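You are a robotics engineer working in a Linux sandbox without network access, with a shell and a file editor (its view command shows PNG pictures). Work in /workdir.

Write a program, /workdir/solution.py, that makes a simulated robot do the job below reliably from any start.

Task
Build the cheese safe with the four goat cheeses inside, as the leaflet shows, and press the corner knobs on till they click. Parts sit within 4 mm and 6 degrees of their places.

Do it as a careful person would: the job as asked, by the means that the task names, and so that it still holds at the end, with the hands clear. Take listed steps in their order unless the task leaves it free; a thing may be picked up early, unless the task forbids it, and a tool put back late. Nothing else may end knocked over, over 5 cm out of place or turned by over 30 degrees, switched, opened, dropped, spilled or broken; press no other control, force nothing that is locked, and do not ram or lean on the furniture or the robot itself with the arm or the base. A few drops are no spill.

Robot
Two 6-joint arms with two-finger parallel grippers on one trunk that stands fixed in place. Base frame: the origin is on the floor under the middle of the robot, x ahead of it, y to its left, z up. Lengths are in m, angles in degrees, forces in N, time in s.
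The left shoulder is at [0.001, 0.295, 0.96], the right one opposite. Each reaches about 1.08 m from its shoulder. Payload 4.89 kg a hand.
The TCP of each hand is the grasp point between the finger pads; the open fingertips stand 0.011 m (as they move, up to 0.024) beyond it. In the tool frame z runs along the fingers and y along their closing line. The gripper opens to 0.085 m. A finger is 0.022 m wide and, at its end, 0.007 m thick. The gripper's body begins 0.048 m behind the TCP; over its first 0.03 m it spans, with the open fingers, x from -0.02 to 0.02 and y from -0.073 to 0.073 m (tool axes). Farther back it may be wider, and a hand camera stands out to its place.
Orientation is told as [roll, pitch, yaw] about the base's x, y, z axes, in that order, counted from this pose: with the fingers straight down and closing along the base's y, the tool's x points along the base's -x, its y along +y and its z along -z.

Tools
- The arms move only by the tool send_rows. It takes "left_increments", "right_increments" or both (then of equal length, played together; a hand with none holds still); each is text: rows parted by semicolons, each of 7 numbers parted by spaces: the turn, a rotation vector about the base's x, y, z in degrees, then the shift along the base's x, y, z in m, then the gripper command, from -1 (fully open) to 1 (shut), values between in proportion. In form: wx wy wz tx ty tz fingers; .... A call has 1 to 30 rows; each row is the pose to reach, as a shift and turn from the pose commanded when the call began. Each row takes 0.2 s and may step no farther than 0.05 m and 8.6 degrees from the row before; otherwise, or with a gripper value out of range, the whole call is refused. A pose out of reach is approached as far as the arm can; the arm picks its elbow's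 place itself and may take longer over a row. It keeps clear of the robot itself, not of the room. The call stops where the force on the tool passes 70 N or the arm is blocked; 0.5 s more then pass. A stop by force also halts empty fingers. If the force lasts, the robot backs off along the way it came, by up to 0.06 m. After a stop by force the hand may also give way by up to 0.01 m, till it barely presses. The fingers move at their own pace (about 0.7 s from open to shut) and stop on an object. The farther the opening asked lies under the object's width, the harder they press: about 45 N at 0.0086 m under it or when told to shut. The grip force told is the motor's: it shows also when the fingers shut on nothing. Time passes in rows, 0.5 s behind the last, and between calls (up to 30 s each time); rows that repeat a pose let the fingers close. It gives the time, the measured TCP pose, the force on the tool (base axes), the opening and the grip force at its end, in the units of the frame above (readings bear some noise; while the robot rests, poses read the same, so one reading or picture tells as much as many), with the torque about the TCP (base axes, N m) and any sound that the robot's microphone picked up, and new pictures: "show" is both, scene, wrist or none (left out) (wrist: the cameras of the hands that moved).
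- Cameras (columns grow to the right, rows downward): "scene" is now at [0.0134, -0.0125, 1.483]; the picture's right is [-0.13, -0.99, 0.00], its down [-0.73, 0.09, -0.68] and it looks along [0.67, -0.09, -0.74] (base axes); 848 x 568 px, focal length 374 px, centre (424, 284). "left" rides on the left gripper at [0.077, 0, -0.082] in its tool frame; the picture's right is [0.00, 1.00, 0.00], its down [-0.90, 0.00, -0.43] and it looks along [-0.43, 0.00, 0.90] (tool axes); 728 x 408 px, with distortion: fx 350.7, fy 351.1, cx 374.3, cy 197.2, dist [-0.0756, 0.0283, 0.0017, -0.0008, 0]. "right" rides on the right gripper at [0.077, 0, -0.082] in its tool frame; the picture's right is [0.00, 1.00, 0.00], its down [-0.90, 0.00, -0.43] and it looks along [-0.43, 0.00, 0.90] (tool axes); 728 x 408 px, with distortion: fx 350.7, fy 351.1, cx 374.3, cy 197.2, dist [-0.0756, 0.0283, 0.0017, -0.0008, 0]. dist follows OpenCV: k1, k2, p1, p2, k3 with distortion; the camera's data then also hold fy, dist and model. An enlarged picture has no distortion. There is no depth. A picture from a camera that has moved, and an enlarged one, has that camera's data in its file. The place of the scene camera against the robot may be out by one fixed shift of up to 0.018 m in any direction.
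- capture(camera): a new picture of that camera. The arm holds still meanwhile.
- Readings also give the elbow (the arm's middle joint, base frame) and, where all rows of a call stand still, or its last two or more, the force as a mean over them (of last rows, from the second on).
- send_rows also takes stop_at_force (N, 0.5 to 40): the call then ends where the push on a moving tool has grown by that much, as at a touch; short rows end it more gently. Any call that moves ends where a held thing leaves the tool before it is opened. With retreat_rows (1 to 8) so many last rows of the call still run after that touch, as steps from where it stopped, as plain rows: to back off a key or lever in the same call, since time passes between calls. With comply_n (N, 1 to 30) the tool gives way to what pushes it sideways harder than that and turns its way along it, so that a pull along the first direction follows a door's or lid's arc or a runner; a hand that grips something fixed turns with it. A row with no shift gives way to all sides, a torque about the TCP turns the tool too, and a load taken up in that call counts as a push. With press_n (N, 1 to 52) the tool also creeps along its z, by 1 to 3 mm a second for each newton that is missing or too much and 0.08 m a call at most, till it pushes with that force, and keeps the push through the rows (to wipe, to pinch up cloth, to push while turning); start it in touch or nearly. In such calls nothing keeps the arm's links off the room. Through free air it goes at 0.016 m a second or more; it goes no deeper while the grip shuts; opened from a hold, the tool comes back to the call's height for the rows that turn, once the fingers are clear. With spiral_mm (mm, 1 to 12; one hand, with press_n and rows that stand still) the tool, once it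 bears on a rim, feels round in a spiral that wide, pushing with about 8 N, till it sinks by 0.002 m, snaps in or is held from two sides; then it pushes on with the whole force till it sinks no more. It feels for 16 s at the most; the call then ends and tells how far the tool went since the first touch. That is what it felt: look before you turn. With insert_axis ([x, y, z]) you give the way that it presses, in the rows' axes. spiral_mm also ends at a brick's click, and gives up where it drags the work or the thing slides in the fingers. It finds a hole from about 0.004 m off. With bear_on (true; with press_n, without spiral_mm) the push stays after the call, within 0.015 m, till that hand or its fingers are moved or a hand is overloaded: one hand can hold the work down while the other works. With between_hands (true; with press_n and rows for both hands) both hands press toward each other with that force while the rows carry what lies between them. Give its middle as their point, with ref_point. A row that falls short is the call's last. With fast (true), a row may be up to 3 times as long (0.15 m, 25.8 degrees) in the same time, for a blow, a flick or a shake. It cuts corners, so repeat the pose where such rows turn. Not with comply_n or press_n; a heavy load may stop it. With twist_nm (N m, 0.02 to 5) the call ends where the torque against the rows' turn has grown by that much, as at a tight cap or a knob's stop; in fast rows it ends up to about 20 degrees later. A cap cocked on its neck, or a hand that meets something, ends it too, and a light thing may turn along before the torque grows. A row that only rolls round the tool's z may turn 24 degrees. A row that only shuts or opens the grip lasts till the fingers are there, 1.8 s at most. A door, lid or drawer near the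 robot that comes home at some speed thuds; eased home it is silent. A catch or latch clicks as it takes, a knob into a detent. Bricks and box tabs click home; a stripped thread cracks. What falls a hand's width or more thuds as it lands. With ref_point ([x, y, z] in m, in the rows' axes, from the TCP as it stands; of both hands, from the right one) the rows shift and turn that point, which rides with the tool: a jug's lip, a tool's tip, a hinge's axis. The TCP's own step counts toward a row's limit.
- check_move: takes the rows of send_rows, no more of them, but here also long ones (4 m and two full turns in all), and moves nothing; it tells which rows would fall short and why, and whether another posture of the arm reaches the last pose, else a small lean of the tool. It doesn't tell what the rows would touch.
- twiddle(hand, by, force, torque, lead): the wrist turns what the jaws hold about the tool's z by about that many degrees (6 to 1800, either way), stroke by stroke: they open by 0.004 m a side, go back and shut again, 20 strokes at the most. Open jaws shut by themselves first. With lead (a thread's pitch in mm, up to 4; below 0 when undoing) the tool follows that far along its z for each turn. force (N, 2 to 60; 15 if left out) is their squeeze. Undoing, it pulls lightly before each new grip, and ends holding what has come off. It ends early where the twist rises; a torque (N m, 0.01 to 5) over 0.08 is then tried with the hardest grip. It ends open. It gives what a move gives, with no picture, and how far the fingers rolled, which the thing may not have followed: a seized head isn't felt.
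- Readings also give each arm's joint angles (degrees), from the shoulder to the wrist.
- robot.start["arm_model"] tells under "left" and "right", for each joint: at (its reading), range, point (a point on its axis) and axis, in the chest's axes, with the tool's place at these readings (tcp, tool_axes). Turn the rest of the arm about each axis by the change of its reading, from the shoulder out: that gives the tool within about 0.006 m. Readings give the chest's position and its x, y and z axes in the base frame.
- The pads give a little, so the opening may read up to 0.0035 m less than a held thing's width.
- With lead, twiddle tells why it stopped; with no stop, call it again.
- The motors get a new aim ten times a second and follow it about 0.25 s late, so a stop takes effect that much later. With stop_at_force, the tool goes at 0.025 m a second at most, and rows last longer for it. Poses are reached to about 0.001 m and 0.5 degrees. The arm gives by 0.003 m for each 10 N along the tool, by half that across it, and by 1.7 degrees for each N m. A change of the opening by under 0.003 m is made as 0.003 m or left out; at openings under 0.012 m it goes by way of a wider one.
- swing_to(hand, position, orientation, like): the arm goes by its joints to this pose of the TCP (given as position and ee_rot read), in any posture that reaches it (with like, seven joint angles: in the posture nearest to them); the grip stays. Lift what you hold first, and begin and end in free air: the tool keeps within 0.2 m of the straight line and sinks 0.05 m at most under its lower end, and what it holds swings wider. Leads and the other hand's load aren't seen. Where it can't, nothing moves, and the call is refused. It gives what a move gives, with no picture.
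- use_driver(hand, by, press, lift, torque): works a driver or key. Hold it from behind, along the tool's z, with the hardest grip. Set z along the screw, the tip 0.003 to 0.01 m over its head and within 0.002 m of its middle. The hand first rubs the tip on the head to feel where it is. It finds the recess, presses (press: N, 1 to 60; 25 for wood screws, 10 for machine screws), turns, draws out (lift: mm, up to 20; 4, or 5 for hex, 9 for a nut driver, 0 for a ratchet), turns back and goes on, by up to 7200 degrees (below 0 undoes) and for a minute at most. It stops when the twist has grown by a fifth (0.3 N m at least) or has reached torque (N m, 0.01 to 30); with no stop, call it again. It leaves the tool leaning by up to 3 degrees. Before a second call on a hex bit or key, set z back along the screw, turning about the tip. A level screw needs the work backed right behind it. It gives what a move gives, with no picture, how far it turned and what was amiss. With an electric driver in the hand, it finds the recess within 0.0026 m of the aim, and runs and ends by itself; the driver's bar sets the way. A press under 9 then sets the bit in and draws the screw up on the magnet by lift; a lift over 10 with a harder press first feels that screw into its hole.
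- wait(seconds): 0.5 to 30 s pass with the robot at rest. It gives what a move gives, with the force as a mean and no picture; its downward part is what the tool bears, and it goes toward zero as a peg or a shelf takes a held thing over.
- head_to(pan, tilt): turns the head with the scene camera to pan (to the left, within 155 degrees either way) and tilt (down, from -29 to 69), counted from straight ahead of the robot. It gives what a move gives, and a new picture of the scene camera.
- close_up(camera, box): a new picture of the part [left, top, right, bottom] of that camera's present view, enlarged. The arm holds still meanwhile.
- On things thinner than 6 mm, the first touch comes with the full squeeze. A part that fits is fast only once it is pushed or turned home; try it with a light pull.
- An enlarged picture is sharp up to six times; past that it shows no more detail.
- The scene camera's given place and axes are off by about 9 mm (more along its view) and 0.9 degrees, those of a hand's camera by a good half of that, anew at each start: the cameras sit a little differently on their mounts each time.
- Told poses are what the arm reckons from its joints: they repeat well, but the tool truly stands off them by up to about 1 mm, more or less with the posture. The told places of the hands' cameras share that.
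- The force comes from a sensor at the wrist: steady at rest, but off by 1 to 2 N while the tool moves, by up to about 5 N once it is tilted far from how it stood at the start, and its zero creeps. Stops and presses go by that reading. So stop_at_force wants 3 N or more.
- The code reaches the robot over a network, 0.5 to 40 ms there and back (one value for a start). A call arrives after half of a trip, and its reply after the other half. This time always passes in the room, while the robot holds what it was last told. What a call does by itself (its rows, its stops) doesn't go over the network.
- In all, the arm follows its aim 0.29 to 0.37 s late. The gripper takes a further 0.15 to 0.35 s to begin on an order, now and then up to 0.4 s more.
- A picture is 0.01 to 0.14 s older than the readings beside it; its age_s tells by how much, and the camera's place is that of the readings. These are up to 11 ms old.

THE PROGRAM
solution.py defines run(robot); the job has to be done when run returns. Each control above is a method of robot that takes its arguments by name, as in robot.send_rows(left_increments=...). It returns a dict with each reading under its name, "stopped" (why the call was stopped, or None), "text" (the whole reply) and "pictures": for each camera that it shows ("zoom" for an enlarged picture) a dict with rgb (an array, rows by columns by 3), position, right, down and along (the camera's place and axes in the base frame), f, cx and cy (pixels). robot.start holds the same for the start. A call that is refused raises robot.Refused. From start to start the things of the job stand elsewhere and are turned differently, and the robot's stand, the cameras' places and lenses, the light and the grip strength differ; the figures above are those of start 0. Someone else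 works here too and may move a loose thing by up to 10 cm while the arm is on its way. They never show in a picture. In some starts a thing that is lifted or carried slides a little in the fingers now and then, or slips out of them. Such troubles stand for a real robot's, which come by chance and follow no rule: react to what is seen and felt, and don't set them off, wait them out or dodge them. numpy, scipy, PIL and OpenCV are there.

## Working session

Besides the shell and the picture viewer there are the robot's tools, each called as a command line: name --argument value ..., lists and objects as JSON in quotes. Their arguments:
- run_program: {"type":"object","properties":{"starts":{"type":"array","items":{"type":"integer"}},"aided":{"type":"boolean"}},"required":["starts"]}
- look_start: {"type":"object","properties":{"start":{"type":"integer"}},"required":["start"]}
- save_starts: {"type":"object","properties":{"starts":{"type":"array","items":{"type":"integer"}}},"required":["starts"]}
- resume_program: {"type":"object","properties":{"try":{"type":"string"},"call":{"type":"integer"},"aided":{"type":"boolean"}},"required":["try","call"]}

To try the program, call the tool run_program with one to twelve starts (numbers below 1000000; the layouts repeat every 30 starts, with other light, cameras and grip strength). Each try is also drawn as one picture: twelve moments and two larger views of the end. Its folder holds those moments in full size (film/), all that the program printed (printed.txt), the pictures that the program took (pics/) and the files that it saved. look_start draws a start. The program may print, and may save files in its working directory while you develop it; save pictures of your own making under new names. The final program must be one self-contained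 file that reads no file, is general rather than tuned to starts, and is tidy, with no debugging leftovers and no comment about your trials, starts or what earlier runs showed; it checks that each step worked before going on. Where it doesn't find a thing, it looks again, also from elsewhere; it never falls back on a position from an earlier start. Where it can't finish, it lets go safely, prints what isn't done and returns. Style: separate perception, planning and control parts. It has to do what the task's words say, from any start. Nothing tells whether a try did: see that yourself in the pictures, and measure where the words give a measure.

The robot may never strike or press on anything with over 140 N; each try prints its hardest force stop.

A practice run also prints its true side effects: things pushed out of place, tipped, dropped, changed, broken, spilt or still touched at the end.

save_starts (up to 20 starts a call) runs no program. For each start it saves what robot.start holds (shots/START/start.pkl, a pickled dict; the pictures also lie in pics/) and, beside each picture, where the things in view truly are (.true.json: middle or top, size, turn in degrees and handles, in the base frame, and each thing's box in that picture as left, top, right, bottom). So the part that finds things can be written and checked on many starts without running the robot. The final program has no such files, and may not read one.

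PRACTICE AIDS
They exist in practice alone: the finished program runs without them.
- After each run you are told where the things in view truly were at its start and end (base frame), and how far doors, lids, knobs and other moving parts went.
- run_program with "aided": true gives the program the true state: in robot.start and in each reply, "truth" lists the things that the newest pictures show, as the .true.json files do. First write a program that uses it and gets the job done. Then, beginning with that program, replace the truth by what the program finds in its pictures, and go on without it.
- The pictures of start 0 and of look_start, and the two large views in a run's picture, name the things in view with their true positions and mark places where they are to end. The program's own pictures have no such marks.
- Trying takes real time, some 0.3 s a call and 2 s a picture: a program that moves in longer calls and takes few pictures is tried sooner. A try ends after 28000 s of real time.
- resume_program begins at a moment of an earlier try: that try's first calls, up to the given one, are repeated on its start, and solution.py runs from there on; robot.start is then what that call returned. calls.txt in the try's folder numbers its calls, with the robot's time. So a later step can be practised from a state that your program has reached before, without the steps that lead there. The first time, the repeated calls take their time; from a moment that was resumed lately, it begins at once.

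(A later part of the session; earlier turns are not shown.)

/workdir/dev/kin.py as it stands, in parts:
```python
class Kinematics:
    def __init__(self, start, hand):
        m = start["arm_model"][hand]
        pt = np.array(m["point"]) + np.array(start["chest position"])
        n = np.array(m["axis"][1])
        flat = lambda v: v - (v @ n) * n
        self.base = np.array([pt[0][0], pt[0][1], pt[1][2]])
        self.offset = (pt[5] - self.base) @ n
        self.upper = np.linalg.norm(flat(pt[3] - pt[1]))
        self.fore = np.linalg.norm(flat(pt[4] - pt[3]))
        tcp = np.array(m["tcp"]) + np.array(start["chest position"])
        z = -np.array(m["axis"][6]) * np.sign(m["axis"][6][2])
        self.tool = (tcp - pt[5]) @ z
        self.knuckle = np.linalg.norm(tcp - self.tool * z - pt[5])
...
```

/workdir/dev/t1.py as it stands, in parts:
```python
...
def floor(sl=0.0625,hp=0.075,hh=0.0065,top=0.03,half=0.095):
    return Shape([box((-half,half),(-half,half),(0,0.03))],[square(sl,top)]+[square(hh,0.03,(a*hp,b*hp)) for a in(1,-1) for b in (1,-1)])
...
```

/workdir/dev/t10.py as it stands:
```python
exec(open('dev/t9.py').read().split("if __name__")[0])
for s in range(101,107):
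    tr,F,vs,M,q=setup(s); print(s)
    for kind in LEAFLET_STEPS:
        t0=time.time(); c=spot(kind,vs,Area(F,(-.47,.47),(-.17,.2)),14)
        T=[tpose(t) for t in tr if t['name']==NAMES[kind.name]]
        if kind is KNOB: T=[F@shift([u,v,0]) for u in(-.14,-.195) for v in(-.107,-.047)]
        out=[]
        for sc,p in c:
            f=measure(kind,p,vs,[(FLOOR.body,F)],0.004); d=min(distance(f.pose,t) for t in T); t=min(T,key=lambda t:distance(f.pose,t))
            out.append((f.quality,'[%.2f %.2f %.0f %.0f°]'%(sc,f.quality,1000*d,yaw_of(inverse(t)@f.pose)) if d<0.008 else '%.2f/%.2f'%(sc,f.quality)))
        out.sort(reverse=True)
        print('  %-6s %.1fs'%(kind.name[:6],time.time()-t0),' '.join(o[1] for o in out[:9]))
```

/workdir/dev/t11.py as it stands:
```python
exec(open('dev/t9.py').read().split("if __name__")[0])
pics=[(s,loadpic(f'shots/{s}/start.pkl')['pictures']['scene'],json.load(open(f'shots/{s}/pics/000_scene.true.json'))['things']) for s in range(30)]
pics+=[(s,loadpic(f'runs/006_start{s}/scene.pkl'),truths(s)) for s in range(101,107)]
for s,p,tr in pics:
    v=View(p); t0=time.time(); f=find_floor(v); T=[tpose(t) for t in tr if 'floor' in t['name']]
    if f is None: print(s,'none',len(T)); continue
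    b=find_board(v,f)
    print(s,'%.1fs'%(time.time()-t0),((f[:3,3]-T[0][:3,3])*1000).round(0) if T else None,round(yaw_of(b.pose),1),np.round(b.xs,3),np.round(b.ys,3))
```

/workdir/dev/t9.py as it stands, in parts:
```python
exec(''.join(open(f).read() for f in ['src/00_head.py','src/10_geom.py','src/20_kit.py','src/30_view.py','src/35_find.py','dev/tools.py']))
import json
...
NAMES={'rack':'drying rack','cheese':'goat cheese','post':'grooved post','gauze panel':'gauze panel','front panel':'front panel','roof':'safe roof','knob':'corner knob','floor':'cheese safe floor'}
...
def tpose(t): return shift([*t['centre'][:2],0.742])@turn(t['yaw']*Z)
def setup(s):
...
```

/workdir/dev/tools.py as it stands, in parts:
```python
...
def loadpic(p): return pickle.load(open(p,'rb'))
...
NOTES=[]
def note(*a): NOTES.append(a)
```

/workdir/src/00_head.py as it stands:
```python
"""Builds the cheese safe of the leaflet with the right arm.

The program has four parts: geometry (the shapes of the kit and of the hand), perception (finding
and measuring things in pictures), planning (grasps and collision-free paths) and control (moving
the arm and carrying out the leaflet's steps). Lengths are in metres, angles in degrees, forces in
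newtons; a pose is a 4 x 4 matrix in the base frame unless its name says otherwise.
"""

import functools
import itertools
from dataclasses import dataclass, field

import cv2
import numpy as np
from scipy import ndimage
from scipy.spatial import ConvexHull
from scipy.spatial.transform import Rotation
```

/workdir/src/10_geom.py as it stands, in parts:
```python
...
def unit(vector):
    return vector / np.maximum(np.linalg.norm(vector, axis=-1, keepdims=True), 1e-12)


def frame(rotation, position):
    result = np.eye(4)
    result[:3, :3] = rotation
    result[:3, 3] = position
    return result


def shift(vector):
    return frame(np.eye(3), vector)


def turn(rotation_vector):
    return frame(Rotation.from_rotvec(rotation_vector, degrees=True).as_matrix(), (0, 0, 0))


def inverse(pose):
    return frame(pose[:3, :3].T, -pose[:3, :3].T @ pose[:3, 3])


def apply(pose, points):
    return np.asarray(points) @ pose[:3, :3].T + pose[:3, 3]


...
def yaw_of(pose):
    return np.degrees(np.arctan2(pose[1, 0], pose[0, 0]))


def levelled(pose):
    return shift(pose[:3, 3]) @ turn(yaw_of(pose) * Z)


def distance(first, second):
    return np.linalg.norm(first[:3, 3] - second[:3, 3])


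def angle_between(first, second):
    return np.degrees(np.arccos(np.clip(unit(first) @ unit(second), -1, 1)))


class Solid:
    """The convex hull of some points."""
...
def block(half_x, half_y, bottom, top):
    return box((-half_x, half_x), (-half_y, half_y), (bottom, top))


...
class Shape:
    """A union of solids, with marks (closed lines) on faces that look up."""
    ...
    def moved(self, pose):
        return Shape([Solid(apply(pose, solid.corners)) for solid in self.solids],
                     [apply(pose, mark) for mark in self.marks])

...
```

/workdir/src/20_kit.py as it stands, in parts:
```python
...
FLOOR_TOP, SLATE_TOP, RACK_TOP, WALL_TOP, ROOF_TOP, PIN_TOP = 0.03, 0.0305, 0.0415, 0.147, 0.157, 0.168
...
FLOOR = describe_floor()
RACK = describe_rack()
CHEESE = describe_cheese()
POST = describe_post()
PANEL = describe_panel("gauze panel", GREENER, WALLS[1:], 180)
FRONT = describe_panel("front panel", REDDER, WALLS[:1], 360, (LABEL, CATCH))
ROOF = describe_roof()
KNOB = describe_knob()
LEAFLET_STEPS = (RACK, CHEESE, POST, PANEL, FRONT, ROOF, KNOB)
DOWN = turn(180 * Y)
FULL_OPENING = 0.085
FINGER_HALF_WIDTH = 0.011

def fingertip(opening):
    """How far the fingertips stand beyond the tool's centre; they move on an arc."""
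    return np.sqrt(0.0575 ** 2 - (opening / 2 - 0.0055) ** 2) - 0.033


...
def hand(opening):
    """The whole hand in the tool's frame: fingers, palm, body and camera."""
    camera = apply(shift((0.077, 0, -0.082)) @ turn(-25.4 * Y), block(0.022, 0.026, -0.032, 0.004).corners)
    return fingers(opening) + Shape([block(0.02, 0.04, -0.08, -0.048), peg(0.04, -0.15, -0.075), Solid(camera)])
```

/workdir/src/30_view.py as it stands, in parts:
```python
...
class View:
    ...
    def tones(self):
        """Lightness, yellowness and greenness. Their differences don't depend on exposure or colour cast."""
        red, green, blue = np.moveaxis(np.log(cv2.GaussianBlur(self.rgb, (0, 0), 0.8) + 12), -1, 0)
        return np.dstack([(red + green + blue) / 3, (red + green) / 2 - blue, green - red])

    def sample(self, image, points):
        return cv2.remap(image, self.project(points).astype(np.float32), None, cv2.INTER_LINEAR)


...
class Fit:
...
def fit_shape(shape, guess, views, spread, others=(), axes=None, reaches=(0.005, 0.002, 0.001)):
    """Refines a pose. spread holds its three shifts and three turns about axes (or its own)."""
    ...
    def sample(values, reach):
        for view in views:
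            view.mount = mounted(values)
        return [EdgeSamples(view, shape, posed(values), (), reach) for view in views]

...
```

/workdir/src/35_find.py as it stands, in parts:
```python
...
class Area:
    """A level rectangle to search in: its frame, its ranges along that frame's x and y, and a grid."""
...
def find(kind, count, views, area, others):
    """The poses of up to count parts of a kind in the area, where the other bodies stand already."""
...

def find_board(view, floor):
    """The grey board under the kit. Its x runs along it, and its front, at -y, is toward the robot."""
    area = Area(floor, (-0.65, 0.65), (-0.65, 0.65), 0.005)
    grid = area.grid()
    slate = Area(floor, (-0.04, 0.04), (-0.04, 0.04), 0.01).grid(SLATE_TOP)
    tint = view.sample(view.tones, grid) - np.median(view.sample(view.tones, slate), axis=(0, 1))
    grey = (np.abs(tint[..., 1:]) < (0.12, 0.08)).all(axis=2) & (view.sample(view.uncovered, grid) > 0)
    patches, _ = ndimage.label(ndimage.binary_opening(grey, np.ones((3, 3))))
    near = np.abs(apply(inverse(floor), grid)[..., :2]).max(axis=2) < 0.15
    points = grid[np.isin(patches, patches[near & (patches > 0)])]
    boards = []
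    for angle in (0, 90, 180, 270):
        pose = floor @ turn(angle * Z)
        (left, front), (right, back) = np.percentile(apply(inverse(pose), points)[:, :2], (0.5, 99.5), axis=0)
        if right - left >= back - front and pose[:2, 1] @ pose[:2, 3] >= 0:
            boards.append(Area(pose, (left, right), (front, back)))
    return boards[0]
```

```bash
cd /workdir; python - <<'E'
s=open('src/35_find.py').read()
s=s[:s.index('def find_board')]+'''def find_board(views, middle):
    """The grey board, whose edges run along the axes of a pose on it.

    Its x runs along its length, and its front, at -y, is the long side toward the robot.
    """
    boards = []
    for angle in (0, 90, 180, 270):
        pose = middle @ turn(angle * Z)
        if pose[:2, 1] @ pose[:2, 3] < 0:
            continue
        grid = Area(pose, (-0.3, 0.3), (-0.32, 0.32), 0.004).grid()
        seen = [view.sample(view.uncovered, grid) for view in views]
        steps = [(layer[4:] - layer[:-4]) * mask[4:] * mask[:-4]
                 for layer, mask in zip((view.sample(view.tones[..., 1], grid) for view in views), seen)]
        rise = np.median(sum(steps) / (sum(mask[4:] * mask[:-4] for mask in seen) + 0.01), axis=1)
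        across = apply(inverse(pose), grid[2:-2, 0])[:, 1]
        rise = ndimage.uniform_filter1d(rise, 3)
        front, back = np.argmax(-rise * (across < -0.06)), np.argmax(rise * (across > 0.06))
        boards.append((min(-rise[front], rise[back]), Area(pose, (-0.55, 0.55), (across[front], across[back]))))
    note("board", [round(float(b[0]), 2) for b in boards])
    return max(boards, key=lambda pair: pair[0])[1]


'''
open('src/35_find.py','w').write(s)
s=open('dev/t11.py').read()
s=s.replace("find_board(v,f)","find_board([v],f)").replace("np.round(b.xs,3),","NOTES[-1],")
s+='''
for s in range(101,107):
    tr,F,vs,M,q=setup(s); b=find_board(vs,F@turn(1*Z)); print(s,NOTES[-1],np.round(b.ys,3))
    others=[(FLOOR.body,F)]
    for kind in (FRONT,PANEL,ROOF,RACK,CHEESE,POST,KNOB):
        T=[tpose(t) for t in tr if t['name']==NAMES[kind.name]]
        if kind is KNOB: T=[F@shift([u,v,0]) for u in(-.14,-.195) for v in(-.107,-.047)]
        if kind is FRONT: T=[T[0]@shift([0,0.005,0])]
        t0=time.time(); NOTES.clear(); P=find(kind,len(kind.slots),vs,Area(b.pose,b.xs,(b.ys[0]-0.02,b.ys[1]+0.02)),others)
        others+=[(k,p) for p in P for k in (kind.body,kind.stand) if k]
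        out=[]
        for p,n in zip(P,NOTES):
            t=min(T,key=lambda t:distance(p,t)); out.append('[%.2f %.2f %.0fmm %.0f°]'%(n[2],n[3],1000*distance(p,t),yaw_of(inverse(t)@p)))
        print('  %-6s %.1fs'%(kind.name[:6],time.time()-t0),*out)
'''
open('dev/t11.py','w').write(s)
E
python dev/t11.py
```

```text
0 0.5s [  7. -19.  28.] -44.8 ('board', [0.01, 0.41]) [-0.148  0.184]
1 0.5s [14. -7. 18.] -44.7 ('board', [0.01, 0.32]) [-0.148  0.188]
2 0.5s [ 4. -1. 18.] -45.5 ('board', [0.01, 0.35]) [-0.148  0.184]
3 0.5s [-16.  -5.   3.] -44.6 ('board', [0.01, 0.33]) [-0.148  0.184]
4 0.5s [22. 24. 26.] -44.8 ('board', [0.01, 0.33]) [-0.148  0.188]
5 0.4s [ -5. -10.  25.] -45.4 ('board', [0.01, 0.36]) [-0.152  0.188]
6 0.4s [ 15. -10.  -4.] -45.8 ('board', [0.01, 0.38]) [-0.152  0.184]
7 0.5s [15.  1.  2.] -44.7 ('board', [0.01, 0.37]) [-0.152  0.188]
8 0.5s [ 7.  3. -2.] -46.2 ('board', [0.01, 0.32]) [-0.152  0.184]
9 0.5s [13. 15.  3.] -45.4 ('board', [0.01, 0.34]) [-0.152  0.184]
10 0.5s [  0. -15.   7.] -45.9 ('board', [0.01, 0.35]) [-0.148  0.184]
11 0.5s [10. -8. 24.] -44.3 ('board', [0.0, 0.3]) [-0.148  0.188]
12 0.5s [  8. -21.   0.] -44.6 ('board', [0.01, 0.37]) [-0.148  0.184]
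13 0.5s [  4. -11.  10.] -45.5 ('board', [0.0, 0.36]) [-0.148  0.184]
14 0.5s [18. -6. 10.] -44.6 ('board', [0.01, 0.31]) [-0.148  0.184]
15 0.5s [  8. -10. -16.] -45.8 ('board', [0.01, 0.35]) [-0.152  0.188]
16 0.4s [35. -2. -1.] -46.0 ('board', [0.01, 0.34]) [-0.152  0.188]
17 0.5s [-12. -15.   3.] -45.7 ('board', [0.01, 0.35]) [-0.152  0.184]
18 0.5s [  4.  20. -11.] -45.3 ('board', [0.01, 0.33]) [-0.148  0.188]
19 0.5s [ 3. -1. 21.] -44.9 ('board', [0.0, 0.27]) [-0.148  0.184]
20 0.4s [15.  0. 24.] -44.4 ('board', [0.01, 0.3]) [-0.148  0.188]
21 0.5s [ -8. -25.  19.] -45.6 ('board', [0.01, 0.38]) [-0.152  0.184]
22 0.5s [ 5. 17. 25.] -45.5 ('board', [0.01, 0.34]) [-0.148  0.188]
23 0.5s [ 4. 17. 21.] -45.0 ('board', [0.01, 0.32]) [-0.152  0.188]
24 0.5s [ 16. -11. -14.] -45.2 ('board', [0.01, 0.36]) [-0.152  0.184]
25 0.5s [ 11.  -2. -15.] -44.8 ('board', [0.01, 0.38]) [-0.152  0.184]
26 0.5s [-17. -20. -14.] -46.4 ('board', [0.01, 0.41]) [-0.152  0.184]
27 0.5s [ 21.  -3. -19.] -42.8 ('board', [0.01, 0.36]) [-0.148  0.184]
28 0.5s [ -4. -29. -20.] -46.2 ('board', [0.01, 0.33]) [-0.152  0.188]
29 0.5s [ 1.  2. 11.] -45.3 ('board', [0.02, 0.34]) [-0.148  0.184]
101 0.5s [-13.  -3.   1.] -43.8 ('board', [0.01, 0.37]) [-0.148  0.184]
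102 0.5s [17. -1. 16.] -44.2 ('board', [0.0, 0.27]) [-0.148  0.184]
103 0.5s [15. 20.  4.] -44.1 ('board', [0.0, 0.25]) [-0.152  0.188]
104 0.5s [-5. -7. 17.] -45.7 ('board', [0.01, 0.3]) [-0.148  0.184]
105 0.4s [21. 11. 22.] -45.4 ('board', [0.0, 0.24]) [-0.152  0.188]
106 0.5s [11.  7. -6.] -44.6 ('board', [0.01, 0.36]) [-0.152  0.184]
101 ('board', [0.42, 0.01]) [-0.144  0.184]
  front  1.1s [0.48 0.81 2mm -0°]
  gauze  1.4s [0.59 0.91 1mm 0°] [0.57 0.89 1mm -0°] [0.51 0.80 2mm -0°]
  roof   0.6s [0.56 0.81 1mm 0°]
  rack   0.9s [0.81 0.79 1mm 0°]
  cheese 1.1s [0.88 0.95 1mm 1°] [0.89 0.90 1mm 1°] [0.86 0.90 1mm 1°] [0.80 0.88 1mm 1°]
  post   3.3s [0.37 0.92 2mm -1°] [0.41 0.86 2mm -1°] [0.33 0.88 2mm 1°] [0.35 0.88 1mm -1°]
  knob   0.9s [0.86 1.00 1mm 1°] [0.85 0.98 1mm 1°] [0.82 1.00 1mm 1°] [0.83 0.98 1mm 1°]
102 ('board', [0.33, 0.01]) [-0.144  0.184]
  front  1.1s [0.45 0.80 1mm 0°]
  gauze  1.5s [0.64 0.97 0mm 0°] [0.55 0.87 1mm 0°] [0.52 0.85 1mm 0°]
  roof   0.7s [0.49 0.83 1mm 0°]
  rack   0.8s [0.69 0.78 2mm 0°]
  cheese 0.8s [0.83 0.91 2mm 1°] [0.78 0.92 1mm 1°] [0.79 0.88 2mm 1°] [0.79 0.87 2mm 1°]
  post   3.3s [0.46 0.96 1mm -0°] [0.48 0.85 1mm 0°] [0.40 0.92 2mm 1°] [0.41 0.92 1mm 0°]
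  knob   0.8s [0.87 1.00 1mm 1°] [0.83 0.96 1mm 1°] [0.78 0.98 1mm 1°] [0.79 0.96 1mm 1°]
103 ('board', [0.33, 0.01]) [-0.144  0.184]
  front  1.2s [0.45 0.75 1mm 0°]
  gauze  1.4s [0.61 0.91 2mm -0°] [0.56 0.89 3mm -0°] [0.43 0.81 2mm -0°]
  roof   0.7s [0.53 0.80 1mm 0°]
  rack   0.9s [0.83 0.80 1mm -0°]
  cheese 1.0s [0.88 0.94 2mm 1°] [0.88 0.94 1mm 1°] [0.85 0.93 2mm 1°] [0.75 0.94 2mm 1°]
  post   3.3s [0.28 0.87 2mm -1°] [0.40 0.62 9mm -0°] [0.28 0.66 381mm -174°]
  knob   0.9s [0.67 0.85 1mm 1°] [0.67 0.65 7mm 1°]
104 ('board', [0.29, 0.01]) [-0.144  0.184]
  front  1.1s [0.45 0.81 2mm -0°]
  gauze  1.6s [0.63 0.84 19mm -0°] [0.55 0.90 1mm -0°] [0.50 0.81 1mm -0°]
  roof   0.6s [0.53 0.82 2mm 0°]
  rack   0.8s [0.74 0.79 2mm -0°]
  cheese 0.9s [0.84 0.88 2mm 1°] [0.85 0.86 2mm 1°] [0.86 0.81 1mm 1°] [0.80 0.82 1mm 1°]
  post   3.4s [0.41 0.95 2mm -0°] [0.35 0.91 2mm 1°] [0.39 0.85 2mm -1°] [0.42 0.93 2mm -1°]
  knob   1.0s [0.88 1.00 1mm 1°] [0.81 1.00 1mm 1°] [0.82 0.98 1mm 1°] [0.82 0.96 1mm 1°]
105 ('board', [0.28, 0.03]) [-0.144  0.184]
  front  1.2s [0.44 0.77 1mm -0°]
  gauze  1.5s [0.56 0.91 2mm -1°] [0.54 0.87 2mm -1°] [0.48 0.82 1mm -0°]
  roof   0.7s [0.56 0.81 1mm -0°]
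  rack   0.9s [0.82 0.80 2mm -0°]
  cheese 1.0s [0.88 0.92 1mm 1°] [0.88 0.88 2mm 1°] [0.86 0.85 2mm 1°] [0.80 0.80 2mm 1°]
  post   3.6s [0.42 0.78 2mm -2°] [0.36 0.85 2mm -2°] [0.33 0.87 2mm -3°] [0.36 0.82 2mm -1°]
  knob   0.8s [0.80 0.98 1mm 1°] [0.78 0.98 1mm 1°] [0.82 0.92 1mm 1°]
106 ('board', [0.42, 0.02]) [-0.144  0.184]
  front  1.0s [0.44 0.82 1mm -180°]
  gauze  1.6s [0.57 0.92 1mm 0°] [0.51 0.89 1mm 0°] [0.68 0.71 11mm 0°]
  roof   0.6s [0.57 0.84 1mm 0°]
  rack   0.9s [0.83 0.77 2mm 0°]
  cheese 1.2s [0.84 0.89 1mm 1°] [0.85 0.86 2mm 1°] [0.87 0.83 1mm 1°] [0.80 0.88 2mm 1°]
  post   3.2s [0.47 0.97 1mm -0°] [0.37 0.93 1mm 1°] [0.41 0.90 1mm 0°] [0.36 0.94 1mm -0°]
  knob   0.9s [0.85 1.00 0mm 1°] [0.85 1.00 1mm 1°] [0.84 0.98 1mm 1°] [0.82 1.00 1mm 1°]
```

```bash
cd /workdir; cat > src/38_world.py <<'E'
@dataclass(eq=False)
class Part:
    kind: Kind
    pose: np.ndarray


@functools.lru_cache(maxsize=None)
def skeleton(posts, roofed):
    """The floor with the posts in the given slots, and perhaps the roof: what the safe is measured by."""
    pieces = [POST.shape.moved(POST.slots[slot]) for slot in posts]
    return sum(pieces + [ROOF.shape.moved(ROOF.slots[0])] * roofed, FLOOR.shape)


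class World:
    """What is known of the table: the board, the safe so far, and the parts that are still loose."""

    def __init__(self, board, floor):
        self.set_board(board)
        self.floor = floor
        self.built = []   # (kind, slot) of each part in the safe
        self.loose = []
        self.stands = []  # a Part for each stand, of the kind that it is for

    def set_board(self, board):
        """Takes the table as flat at the board's height, and all behind the board as the leaflet's."""
        back = board.ys[1]
        table = block(1.5, 1.5, -0.1, 0)
        leaflet = Solid([(x, back + y, z) for x in (-0.6, 0.6)
                         for y, z in ((0, 0), (0.05, 0.28), (0.3, 0.28), (0.3, 0))])
        self.board = board
        self.surroundings = (Shape([table, leaflet]), board.pose)

    def free_slots(self, kind):
        return [slot for slot in range(len(kind.slots)) if (kind, slot) not in self.built]

    def loose_parts(self, kind):
        return [part for part in self.loose if part.kind is kind]

    def skeleton(self):
        return skeleton(tuple(sorted(slot for kind, slot in self.built if kind is POST)), (ROOF, 0) in self.built)

    def contents(self):
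        """The bodies in the safe that don't belong to its skeleton."""
        return [(kind.body, self.floor @ kind.slots[slot]) for kind, slot in self.built
                if kind not in (POST, ROOF)]

    def around(self, without=None):
        """The bodies around the safe, save for one part and the stand that it is in."""
        stands = [stand for stand in self.stands if without is None or distance(stand.pose, without.pose) > 0.01]
        return ([(part.kind.body, part.pose) for part in self.loose if part is not without]
                + [(stand.kind.stand, stand.pose) for stand in stands])

    def bodies(self, without=None):
        built = [(kind.body, self.floor @ kind.slots[slot]) for kind, slot in self.built]
        return [(FLOOR.body, self.floor), *built, *self.around(without)]

    def search(self, kind, views, levels=(0.0,)):
        """Adds the loose parts of a kind that are still missing, standing at one of these heights."""
        for level in levels:
            missing = len(self.free_slots(kind)) - len(self.loose_parts(kind))
            own = [stand.pose for stand in self.stands if stand.kind is kind]
            others = [body for body in self.bodies() if not any(body[1] is pose for pose in own)]
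            front, back = self.board.ys
            area = Area(self.board.pose @ shift(level * Z), self.board.xs, (front - 0.04, back + 0.04))
            for pose in find(kind, missing, views, area, others) if missing > 0 else ():
                self.loose.append(Part(kind, pose))
                if kind.stand and all(distance(pose, other) > 0.01 for other in own):
                    self.stands.append(Part(kind, pose))

    def measure_safe(self, views, held=()):
        """Fits the safe. The pose's slight tilt is the wrist's, and holds for these views alone."""
        others = [*self.contents(), *self.around(), *held]
        fit = fit_shape(self.skeleton(), self.floor, views, (0.002, 0.002, 0.0007, 0.25, 0.25, 0.5), others,
                        reaches=(0.004, 0.002, 0.001))
        if fit.convincing:
            self.floor = levelled(fit.pose)
            self.floor[2, 3] = self.board.pose[2, 3]
        return fit


def measure_held(kind, grip, tool, views, others):
    """Fits the part in the hand, which may have slid along the pads or turned between them."""
    guess = tool @ inverse(grip)
    upward = guess[:3, 2]
    closing = unit(np.cross(upward, np.cross(tool[:3, 1], upward)))
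    pads = frame(np.column_stack([np.cross(closing, upward), closing, upward]), apply(guess, kind.hold.height * Z))
    twist = 0.5 if kind.symmetry else 0

    def fitted(slide, swing):
        slid = pads @ shift(-slide * Z) @ turn(swing * Y) @ inverse(pads)
        return fit_shape(kind.shape, slid @ guess, views, (0.0012, 0.0005, 0.0008, 0.25, 0.6, twist), others,
                         axes=slid @ pads, reaches=(0.003, 0.0015, 0.001, 0.0006))

    firm = fitted(0, 0)
    if firm.quality > 0.85:
        return firm
    slipped = max((fitted(slide, swing) for slide in (0, 0.004, 0.008, 0.012, 0.016) for swing in (-6, -3, 0, 3, 6)),
                  key=lambda fit: fit.quality)
    return slipped if slipped.quality > firm.quality + 0.1 else firm


E
cat > src/40_plan.py <<'E'
# ======================================================================================
# Planning
# ======================================================================================

ROW_SHIFT, ROW_TURN = 0.045, 8.2
HOVER = 0.012


def raised(pose, height):
    return shift(height * Z) @ pose


def backed_off(tool, length):
    return tool @ shift(-length * Z)


def stand_off(kind):
    """How far behind its grasp the hand stops to look at a part."""
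    return kind.height - kind.hold.height + kind.hold.depth + 0.035


def lift_height(kind):
    return HOVER + (kind.stand.corners[:, 2].max() if kind.stand else 0)


def entry_height(kind):
    """How far above its place a part is brought through the open air."""
    return HOVER + (PIN_TOP - FLOOR_TOP if kind in (PANEL, FRONT) else kind.travel)


def leaning(spin, lean):
    """The tool turned about the upright, with its fingers leaning away from the camera's side."""
    return turn(spin * Z) @ turn(-lean * Y) @ DOWN


@functools.lru_cache(maxsize=None)
def grips(kind):
    """The tool's poses in the part's frame, by spin and lean, and the leans."""
    hold = kind.hold
    leans = np.arange(-hold.lean, hold.lean + 1, 5)
    drops = hold.depth * np.cos(np.radians(leans)) + FINGER_HALF_WIDTH * np.abs(np.sin(np.radians(leans)))
    heights = np.maximum(hold.height, hold.lowest + drops)
    return np.array([[backed_off(raised(leaning(spin, lean), height), fingertip(hold.width) - hold.depth)
                      for lean, height in zip(leans, heights)]
                     for spin in np.arange(0, 360, hold.step)]), leans


class Kinematics:
    """The arm's joints for poses of the tool, in the posture that it starts in."""

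    LINK_RADIUS = 0.05

    def __init__(self, start, side):
        model = start["arm_model"][side]
        points = np.array(model["point"]) + start["chest position"]
        sideways = np.array(model["axis"][1])
        tcp = np.array(model["tcp"]) + start["chest position"]
        forward = np.array(model["axis"][6])
        self.shoulder = np.array([*points[0, :2], points[1, 2]])
        self.offset = (points[5] - self.shoulder) @ sideways
        self.span = sum(np.linalg.norm(np.cross(points[b] - points[a], sideways)) for a, b in ((1, 3), (3, 4)))
        self.tool = (tcp - points[5]) @ forward
        self.wrist = np.linalg.norm(tcp - self.tool * forward - points[5])
        self.roll_limit = model["range"][6][1] - 5

    def solve(self, tools):
        """For each pose: the reach to spare, the tool's spin with its turns counted, and points in the arm."""
        axes = tools[..., :3, :3]
        centre = tools[..., :3, 3] - self.tool * axes[..., 2]
        x, y, _ = np.moveaxis(centre - self.shoulder, -1, 0)
        heading = np.arctan2(y, x) - np.arcsin(np.clip(self.offset / np.hypot(x, y), -1, 1))
        sideways = np.stack([-np.sin(heading), np.cos(heading), 0 * heading], axis=-1)
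        ahead = unit(np.cross(axes[..., 2], sideways))
        bend = centre - self.wrist * ahead
        forearm = bend - self.offset * sideways
        roll = np.degrees(np.arctan2((axes[..., 1] * ahead).sum(-1), -(axes[..., 0] * ahead).sum(-1)))
        spare = self.span - np.linalg.norm(forearm - self.shoulder, axis=-1)
        joints = [centre + 0.07 * axes[..., 2], centre, bend, forearm, (2 * forearm + self.shoulder) / 3]
        links = [a + share * (b - a) for a, b in zip(joints, joints[1:]) for share in (0, 0.33, 0.67)]
        return (np.where(np.abs(roll) < self.roll_limit, spare, -1), np.degrees(heading) - roll,
                np.stack(links, axis=-2))

    def coordinates(self, tool):
        """Position, lean (a level rotation vector) and spin; straight lines in these suit the wrist."""
        upward = -tool[:3, 2]
        lean = unit(np.cross(Z, upward)) * angle_between(Z, upward)
        spin = yaw_of(turn(-lean) @ tool @ DOWN)
        spin += 360 * np.round((self.solve(tool)[1] - spin) / 360)
        return np.array([*tool[:3, 3], *lean[:2], spin])

    @staticmethod
    def poses(coordinates):
        rotations = (Rotation.from_rotvec(coordinates[:, 3:] * (1, 1, 0), degrees=True)
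                     * Rotation.from_rotvec(coordinates[:, 3:] * Z, degrees=True)).as_matrix()
        return np.array([frame(rotation, place) for rotation, place in zip(rotations, coordinates[:, :3])]) @ DOWN


class Obstacles:
    """Bodies to keep clear of, with their faces in the base frame."""

    def __init__(self, bodies):
        self.solids = []
        for shape, pose in bodies:
            for solid in shape.solids:
                normals = solid.planes[:, :3] @ pose[:3, :3].T
                corners = apply(pose, solid.corners)
                self.solids.append((normals, solid.planes[:, 3] - normals @ pose[:3, 3],
                                    corners.min(axis=0), corners.max(axis=0)))

    def gaps(self, points, far):
        """How far each point is from the nearest body, up to far."""
        flat = points.reshape(-1, 3)
        gaps = np.full(len(flat), far)
        columns = flat.T.copy()
        for normals, offsets, low, high in self.solids:
            near = np.flatnonzero(columns[2] < high[2] + far)
            for axis in (0, 1):
                values = columns[axis, near]
                near = near[(values > low[axis] - far) & (values < high[axis] + far)]
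            gaps[near] = np.minimum(gaps[near], (flat[near] @ normals.T + offsets).max(axis=1))
        return gaps.reshape(points.shape[:-1])


@dataclass
class Job:
    """One part to be put into one slot."""

    part: Part
    slot: int
    grip: np.ndarray  # the tool in the part's frame
    seat: np.ndarray  # the part in the floor's frame

    @property
    def kind(self):
        return self.part.kind


class Planner:
    """Chooses grasps, viewpoints and routes that the arm reaches without touching anything."""

    SPARE_REACH = 0.006
    IMPOSSIBLE = 1e4

    def __init__(self, kinematics, world):
        self.kinematics = kinematics
        self.world = world

    def obstacles(self, without=None, extra=()):
        return Obstacles([self.world.surroundings, *self.world.bodies(without), *extra])

    def clearance(self, tools, skin, obstacles, far=0.025):
        """The least gap of the skin (points in the tool's frame) and the arm; -1 where out of reach."""
        spare, _, links = self.kinematics.solve(tools)
        reached = spare > self.SPARE_REACH
        points = skin @ tools[reached, :3, :3].swapaxes(-1, -2) + tools[reached, None, :3, 3]
        radius = self.kinematics.LINK_RADIUS
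        gaps = np.full(spare.shape, -1.0)
        gaps[reached] = np.minimum(obstacles.gaps(points, far).min(axis=-1),
                                   obstacles.gaps(links[reached], far + radius).min(axis=-1) - radius)
        return gaps

    def grip_costs(self, kind, pose, rise, obstacles):
        """How bad each grip is for a part that stands at the pose and is lifted or lowered by rise."""
        tools = pose @ grips(kind)[0]
        stages = [tools, *(backed_off(tools, length) for length in (0.008, 0.025, stand_off(kind))),
                  raised(tools, rise)]
        spare = np.min([self.kinematics.solve(stage)[0] for stage in stages], axis=0)
        costs = np.where(spare > self.SPARE_REACH, 1500 * np.maximum(0.03 - spare, 0), self.IMPOSSIBLE)
        for index, stage in enumerate(stages[:-1]):
            possible = costs < self.IMPOSSIBLE
            gaps = self.clearance(stage[possible], hand(kind.hold.opening).skin, obstacles, 0.008)
            costs[possible] += np.where(gaps > 0.002, 2000 * (0.008 - gaps) * (index > 0), self.IMPOSSIBLE)
        return costs, self.kinematics.solve(tools)[1]

    def jobs(self, kind, here):
        """Ways to put a loose part of this kind into a free slot, the best first.

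        Parts are shared out so that the last slot can still be filled when the others are.
        """
        world, (tools, leans) = self.world, grips(kind)
        parts, slots = world.loose_parts(kind), world.free_slots(kind)
        picks = [self.grip_costs(kind, part.pose, lift_height(kind), self.obstacles()) for part in parts]
        places = [self.grip_costs(kind, world.floor @ kind.slots[slot], entry_height(kind), self.obstacles(
            extra=[(kind.body, world.floor @ kind.slots[other]) for other in slots])) for slot in slots]
        turns = np.arange(0, 360, kind.symmetry or kind.hold.step)
        spin_now = self.kinematics.solve(here)[1]
        totals = np.empty((len(parts), len(slots), len(turns), *tools.shape[:2]))
        for i, j, k in np.ndindex(totals.shape[:3]):
            pick_cost, pick_spin = picks[i]
            place_cost, place_spin = (np.roll(values, -round(turns[k] / kind.hold.step), axis=0)
                                      for values in places[j])
            totals[i, j, k] = (pick_cost + place_cost + np.abs(leans) + 0.3 * np.abs(place_spin - pick_spin)
                               + 0.05 * np.abs(pick_spin - spin_now))
        shared = np.full(totals.shape[:2], 500.0)
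        shared[linear_sum_assignment(np.minimum(totals.min(axis=(2, 3, 4)), self.IMPOSSIBLE))] = 0
        totals += shared[:, :, None, None, None]
        for flat in np.argsort(totals, axis=None)[:60]:
            i, j, k, spin, lean = np.unravel_index(flat, totals.shape)
            if totals.flat[flat] < self.IMPOSSIBLE:
                note("job", kind.name, slots[j], turns[k], spin * kind.hold.step, leans[lean], totals.flat[flat])
                yield Job(parts[i], slots[j], tools[spin, lean], kind.slots[slots[j]] @ turn(turns[k] * Z))

    def choose(self, kind, here):
        """The best job whose part can also be carried to its slot, or None."""
        for job in self.jobs(kind, here):
            if self.carry_route(job, raised(job.part.pose @ job.grip, lift_height(kind))):
                return job
        return None

    def carry_route(self, job, start):
        entry = raised(self.world.floor @ job.seat @ job.grip, entry_height(job.kind))
        skin = np.vstack([hand(job.kind.hold.width).skin, apply(inverse(job.grip), job.kind.body.skin)])
        obstacles = self.obstacles(job.part, [(job.kind.stand, stand.pose) for stand in self.world.stands
                                              if stand.kind is job.kind])
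        return self.route(start, entry, skin, obstacles)

    def viewpoint(self, target, range_, heading, lean=0, extra=()):
        """A pose from which the camera looks at the target, as near to that heading and lean as may be."""
        aim = turn(-17 * Y)[:3, 2]
        options = list(itertools.product(np.arange(-180, 180, 15), np.arange(-30, 41, 10)))
        tools = np.array([leaning(heading + swing, tilt) for swing, tilt in options])
        tools[:, :3, 3] = target - tools[:, :3, :3] @ (CAMERA_PLACE + range_ * aim)
        gaps = self.clearance(tools, hand(FULL_OPENING).skin, self.obstacles(extra=extra))
        usable = (gaps > 0.02) & (self.kinematics.solve(tools)[0] > 0.015)
        costs = [0.5 * abs(swing) + abs(tilt - lean) for swing, tilt in options] + self.IMPOSSIBLE * ~usable
        return tools[np.argmin(costs)] if usable.any() else None

    def detours(self, start, goal):
        """Lines of corners from start to goal: straight, over the top, and round about."""
        yield np.array([start, goal])
        upward = np.eye(6)[2]
        for top in max(start[2], goal[2]) + np.arange(0, 0.25, 0.02):
            above = [end + (top - end[2]) * upward for end in (start, goal)]
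            yield np.array([start, *above, goal])
            yield np.array([start, above[0], goal + min(0.03, top - goal[2]) * upward, goal])
            yield np.array([start, start + min(0.03, top - start[2]) * upward, above[1], goal])
        generator = np.random.default_rng(0)
        for _ in range(400):
            rises = generator.uniform(0, 0.16, 2) * generator.integers(0, 2, 2)
            vias = start + np.sort(generator.uniform(-0.3, 1.3, 2)).clip(0, 1)[:, None] * (goal - start)
            vias[:, :2] += generator.normal(0, 0.06, 2) + generator.normal(0, 0.03, (2, 2))
            vias[:, 2] += generator.uniform(0, 0.18)
            yield np.array([start, start + rises[0] * upward, *vias, goal + rises[1] * upward, goal])

    def route(self, start, goal, skin, obstacles):
        """The rows of a quick way from start to goal with room to spare, or None."""
        ends = self.kinematics.coordinates(start), self.kinematics.coordinates(goal)
        end_gaps = self.clearance(np.array([start, goal]), skin, obstacles)
        best, best_cost = None, np.inf
        for rows in sorted((to_rows(line) for line in self.detours(*ends)), key=len):
            if len(rows) > best_cost:
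                break
            steps = np.arange(0, len(rows) - 0.99, 0.25)
            samples = np.column_stack([np.interp(steps, np.arange(len(rows)), column) for column in rows.T])
            tools = self.kinematics.poses(samples)
            if self.kinematics.solve(tools[1:])[0].min() < self.SPARE_REACH:
                continue
            gaps = self.clearance(tools, skin, obstacles)
            unavoidable = np.minimum(*(gap + 0.25 * np.linalg.norm(samples[:, :3] - end[:3], axis=1)
                                       for gap, end in zip(end_gaps, ends)))
            room = np.min(gaps[gaps < unavoidable - 0.001], initial=0.025)
            cost = len(rows) + 800 * (0.025 - room)
            if room > 0.005 and cost < best_cost:
                best, best_cost = rows, cost
                note("route", len(rows), round(room, 3))
        return None if best is None else list(self.kinematics.poses(best[1:]))


def to_rows(line):
    """Cuts a line of corners into rows; the arm waits a row at each sharp corner so as not to cut it."""
    rows, previous = [line[0]], np.zeros(3)
    for start, end in zip(line, line[1:]):
        step = end - start
        size = max(np.linalg.norm(step[:3]) / ROW_SHIFT, np.linalg.norm(step[3:]) / ROW_TURN)
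        if size < 0.01:
            continue
        if previous.any() and angle_between(previous, step[:3]) > 35:
            rows.append(start)
        rows += list(np.linspace(start, end, int(np.ceil(size)) + 1)[1:])
        previous = step[:3]
    return np.array(rows + [line[-1]] * (len(rows) == 1))


E
python - <<'E'
s=open('/workdir/src/00_head.py').read()
s=s.replace("from dataclasses import dataclass, field","from dataclasses import dataclass").replace("from scipy.spatial import ConvexHull","from scipy.optimize import linear_sum_assignment\nfrom scipy.spatial import ConvexHull")
open('/workdir/src/00_head.py','w').write(s)
s=open('/workdir/src/20_kit.py').read()
s=s.replace("FULL_OPENING = 0.085\n","CAMERA_PLACE = np.array([0.077, 0, -0.082])\nFULL_OPENING = 0.085\n").replace("shift((0.077, 0, -0.082)) @ turn","shift(CAMERA_PLACE) @ turn")
open('/workdir/src/20_kit.py','w').write(s)
E
cat > dev/lib.py <<'E'
import glob as _g
exec(''.join(open(f).read() for f in sorted(_g.glob('/workdir/src/*.py'))+['/workdir/dev/tools.py']))
import json
NAMES={'rack':'drying rack','cheese':'goat cheese','post':'grooved post','gauze panel':'gauze panel','front panel':'front panel','roof':'safe roof','knob':'corner knob','floor':'cheese safe floor'}
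def tpose(t): return shift([*t['centre'][:2],0.742])@turn(t['yaw']*Z)
LAYOUT={RACK:[(-.3,.105,0)],CHEESE:[(u,-.105,0) for u in(.15,.23,.31,.39)],POST:[(u,v,0) for u in(.145,.2) for v in(-.035,.025)],PANEL:[(u,-.061,90) for u in(-.418,-.362,-.306)],FRONT:[(-.25,-.061,90)],ROOF:[(.34,.05,0)],KNOB:[(u,v,0) for u in(-.14,-.195) for v in(-.107,-.047)]}
def true_world(F):
    w=World(Area(F,(-.55,.55),(-.146,.184)),F)
    for k,L in LAYOUT.items():
        for u,v,a in L:
            p=F@shift([u,v,0])@turn(a*Z); w.loose.append(Part(k,p))
            if k.stand: w.stands.append(Part(k,p))
    return w
E
cat > dev/p1.py <<'E'
exec(open('dev/lib.py').read())
for s in map(int,sys.argv[1:]):
    st=loadpic(f'shots/{s}/start.pkl'); F=[tpose(t) for t in json.load(open(f'shots/{s}/pics/000_scene.true.json'))['things'] if 'floor' in t['name']][0]
    w=true_world(F); K=Kinematics(st,'right'); P=Planner(K,w); here=raised(F,0.25)@leaning(90,0); tot=0
    print('start',s,F[:3,3])
    for kind in LEAFLET_STEPS:
        while w.free_slots(kind):
            t0=time.time(); NOTES.clear(); j=P.choose(kind,here)
            if j is None: print('  NO JOB',kind.name,NOTES[:3]); break
            jn=[n for n in NOTES if n[0]=='job']; r2=NOTES[-1]
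            g=j.part.pose@j.grip; pre=backed_off(g,stand_off(kind))
            r=P.route(here,pre,hand(kind.hold.opening).skin,P.obstacles()); r1=NOTES[-1] if r else None
            pl=F@j.seat@j.grip
            print('  %-6s %.1fs'%(kind.name[:6],time.time()-t0),(inverse(F)@j.part.pose)[:2,3],'n%d slot %d turn %d spin %d lean %d cost %.0f'%(len(jn),*jn[-1][2:]),'yaw %.0f->%.0f'%(K.solve(g)[1],K.solve(pl)[1]),'spare %.3f %.3f'%(K.solve(g)[0],K.solve(raised(pl,entry_height(kind)))[0]),r1 and r1[1:],r2[1:])
            tot+=(r1[1] if r1 else 0)+r2[1]
            w.loose.remove(j.part); w.built.append((kind,j.slot)); here=backed_off(pl,stand_off(kind))
    print('rows',tot)
E
python dev/p1.py 0
```

```text
start 0 [ 0.829 -0.267  0.742]
  rack   0.6s [-0.3    0.105] n1 slot 0 turn 0 spin 90 lean 0 cost 0 yaw 45->45 spare 0.152 0.130 (9, np.float64(0.025)) (13, np.float64(0.025))
  cheese 3.4s [ 0.15  -0.105] n1 slot 3 turn 0 spin 135 lean 0 cost 9 yaw 90->90 spare 0.125 0.126 (11, np.float64(0.025)) (15, np.float64(0.013))
  cheese 1.2s [ 0.23  -0.105] n1 slot 1 turn 0 spin 135 lean 0 cost 6 yaw 90->90 spare 0.064 0.144 (15, np.float64(0.025)) (12, np.float64(0.025))
  cheese 2.9s [ 0.31  -0.105] n1 slot 2 turn 0 spin 45 lean 10 cost 23 yaw -0->0 spare 0.044 0.135 (16, np.float64(0.025)) (16, np.float64(0.013))
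  cheese 1.9s [ 0.39  -0.105] n1 slot 0 turn 0 spin 45 lean 25 cost 34 yaw -2->0 spare 0.034 0.287 (17, np.float64(0.025)) (19, np.float64(0.025))
  post   0.9s [0.145 0.025] n1 slot 0 turn 0 spin 0 lean 10 cost 12 yaw -45->-45 spare 0.050 0.242 (9, np.float64(0.025)) (15, np.float64(0.025))
  post   1.3s [ 0.2   -0.035] n1 slot 3 turn 0 spin 0 lean 5 cost 36 yaw -45->-135 spare 0.042 0.068 (8, np.float64(0.025)) (22, np.float64(0.024))
  post   0.5s [0.2   0.025] n1 slot 1 turn 0 spin 270 lean -15 cost 46 yaw -136->-44 spare 0.033 0.079 (8, np.float64(0.025)) (18, np.float64(0.025))
  post   0.2s [ 0.145 -0.035] n1 slot 2 turn 0 spin 90 lean -5 cost 87 yaw 45->-135 spare 0.047 0.033 (13, np.float64(0.025)) (26, np.float64(0.025))
  gauze  0.5s [-0.306 -0.061] n1 slot 2 turn 180 spin 180 lean 0 cost 0 yaw -135->-135 spare 0.305 0.104 (11, np.float64(0.025)) (14, np.float64(0.025))
  gauze  0.3s [-0.362 -0.061] n1 slot 0 turn 0 spin 180 lean 0 cost 2 yaw -135->-135 spare 0.315 0.029 (8, np.float64(0.025)) (16, np.float64(0.025))
  gauze  0.3s [-0.418 -0.061] n1 slot 1 turn 0 spin 180 lean 10 cost 37 yaw -135->-45 spare 0.270 0.036 (14, np.float64(0.025)) (17, np.float64(0.025))
  front  0.4s [-0.25  -0.061] n1 slot 0 turn 0 spin 0 lean 0 cost 31 yaw 45->-45 spare 0.291 0.124 (15, np.float64(0.025)) (17, np.float64(0.025))
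  roof   1.9s [0.34 0.05] n1 slot 0 turn 0 spin 45 lean 45 cost 49 yaw -4->1 spare 0.030 0.285 (14, np.float64(0.025)) (17, np.float64(0.025))
  knob   0.7s [-0.195 -0.047] n1 slot 0 turn 0 spin 45 lean 0 cost 0 yaw 0->0 spare 0.277 0.205 (11, np.float64(0.025)) (10, np.float64(0.025))
  knob   0.6s [-0.195 -0.107] n1 slot 1 turn 0 spin 45 lean 0 cost 0 yaw 0->0 spare 0.334 0.119 (9, np.float64(0.025)) (13, np.float64(0.025))
  knob   1.4s [-0.14  -0.047] n1 slot 3 turn 0 spin 30 lean 5 cost 6 yaw -15->-15 spare 0.274 0.100 (16, np.float64(0.025)) (12, np.float64(0.025))
  knob   1.4s [-0.14  -0.107] n1 slot 2 turn 0 spin 30 lean 10 cost 10 yaw -15->-15 spare 0.348 0.049 (11, np.float64(0.025)) (17, np.float64(0.025))
rows 504
```

```bash
cd /workdir; ls; ls src dev runs; wc -l src/*.py dev/*.py
```

```text
dev
pics
runs
shots
solution.py
src
start0
view
dev:
base.py
e1.py
e2.py
e3.py
e4.py
e5.py
kin.py
lib.py
lib0.py
mont.py
mount0.pkl
p1.py
rig.py
summ.py
summ.txt
t1.py
t10.py
t11.py
t2.py
t3.py
t4.py
t5.py
t6.py
t7.py
t8.py
t9.py
tools.py

runs:
003_start0
004_start0
005_start0
006_start101
006_start102
006_start103
006_start104
006_start105
006_start106
007_start0

src:
00_head.py
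10_geom.py
20_kit.py
30_view.py
35_find.py
38_world.py
40_plan.py
   19 src/00_head.py
  193 src/10_geom.py
  181 src/20_kit.py
  224 src/30_view.py
  134 src/35_find.py
  101 src/38_world.py
  283 src/40_plan.py
   51 dev/base.py
   24 dev/e1.py
   30 dev/e2.py
   27 dev/e3.py
   29 dev/e4.py
   37 dev/e5.py
   23 dev/kin.py
   13 dev/lib.py
   74 dev/lib0.py
   11 dev/mont.py
   17 dev/p1.py
   49 dev/rig.py
   14 dev/summ.py
   15 dev/t1.py
   13 dev/t10.py
   22 dev/t11.py
   17 dev/t2.py
   18 dev/t3.py
   31 dev/t4.py
   24 dev/t5.py
   16 dev/t6.py
   17 dev/t7.py
   16 dev/t8.py
   32 dev/t9.py
   56 dev/tools.py
 1811 total
```

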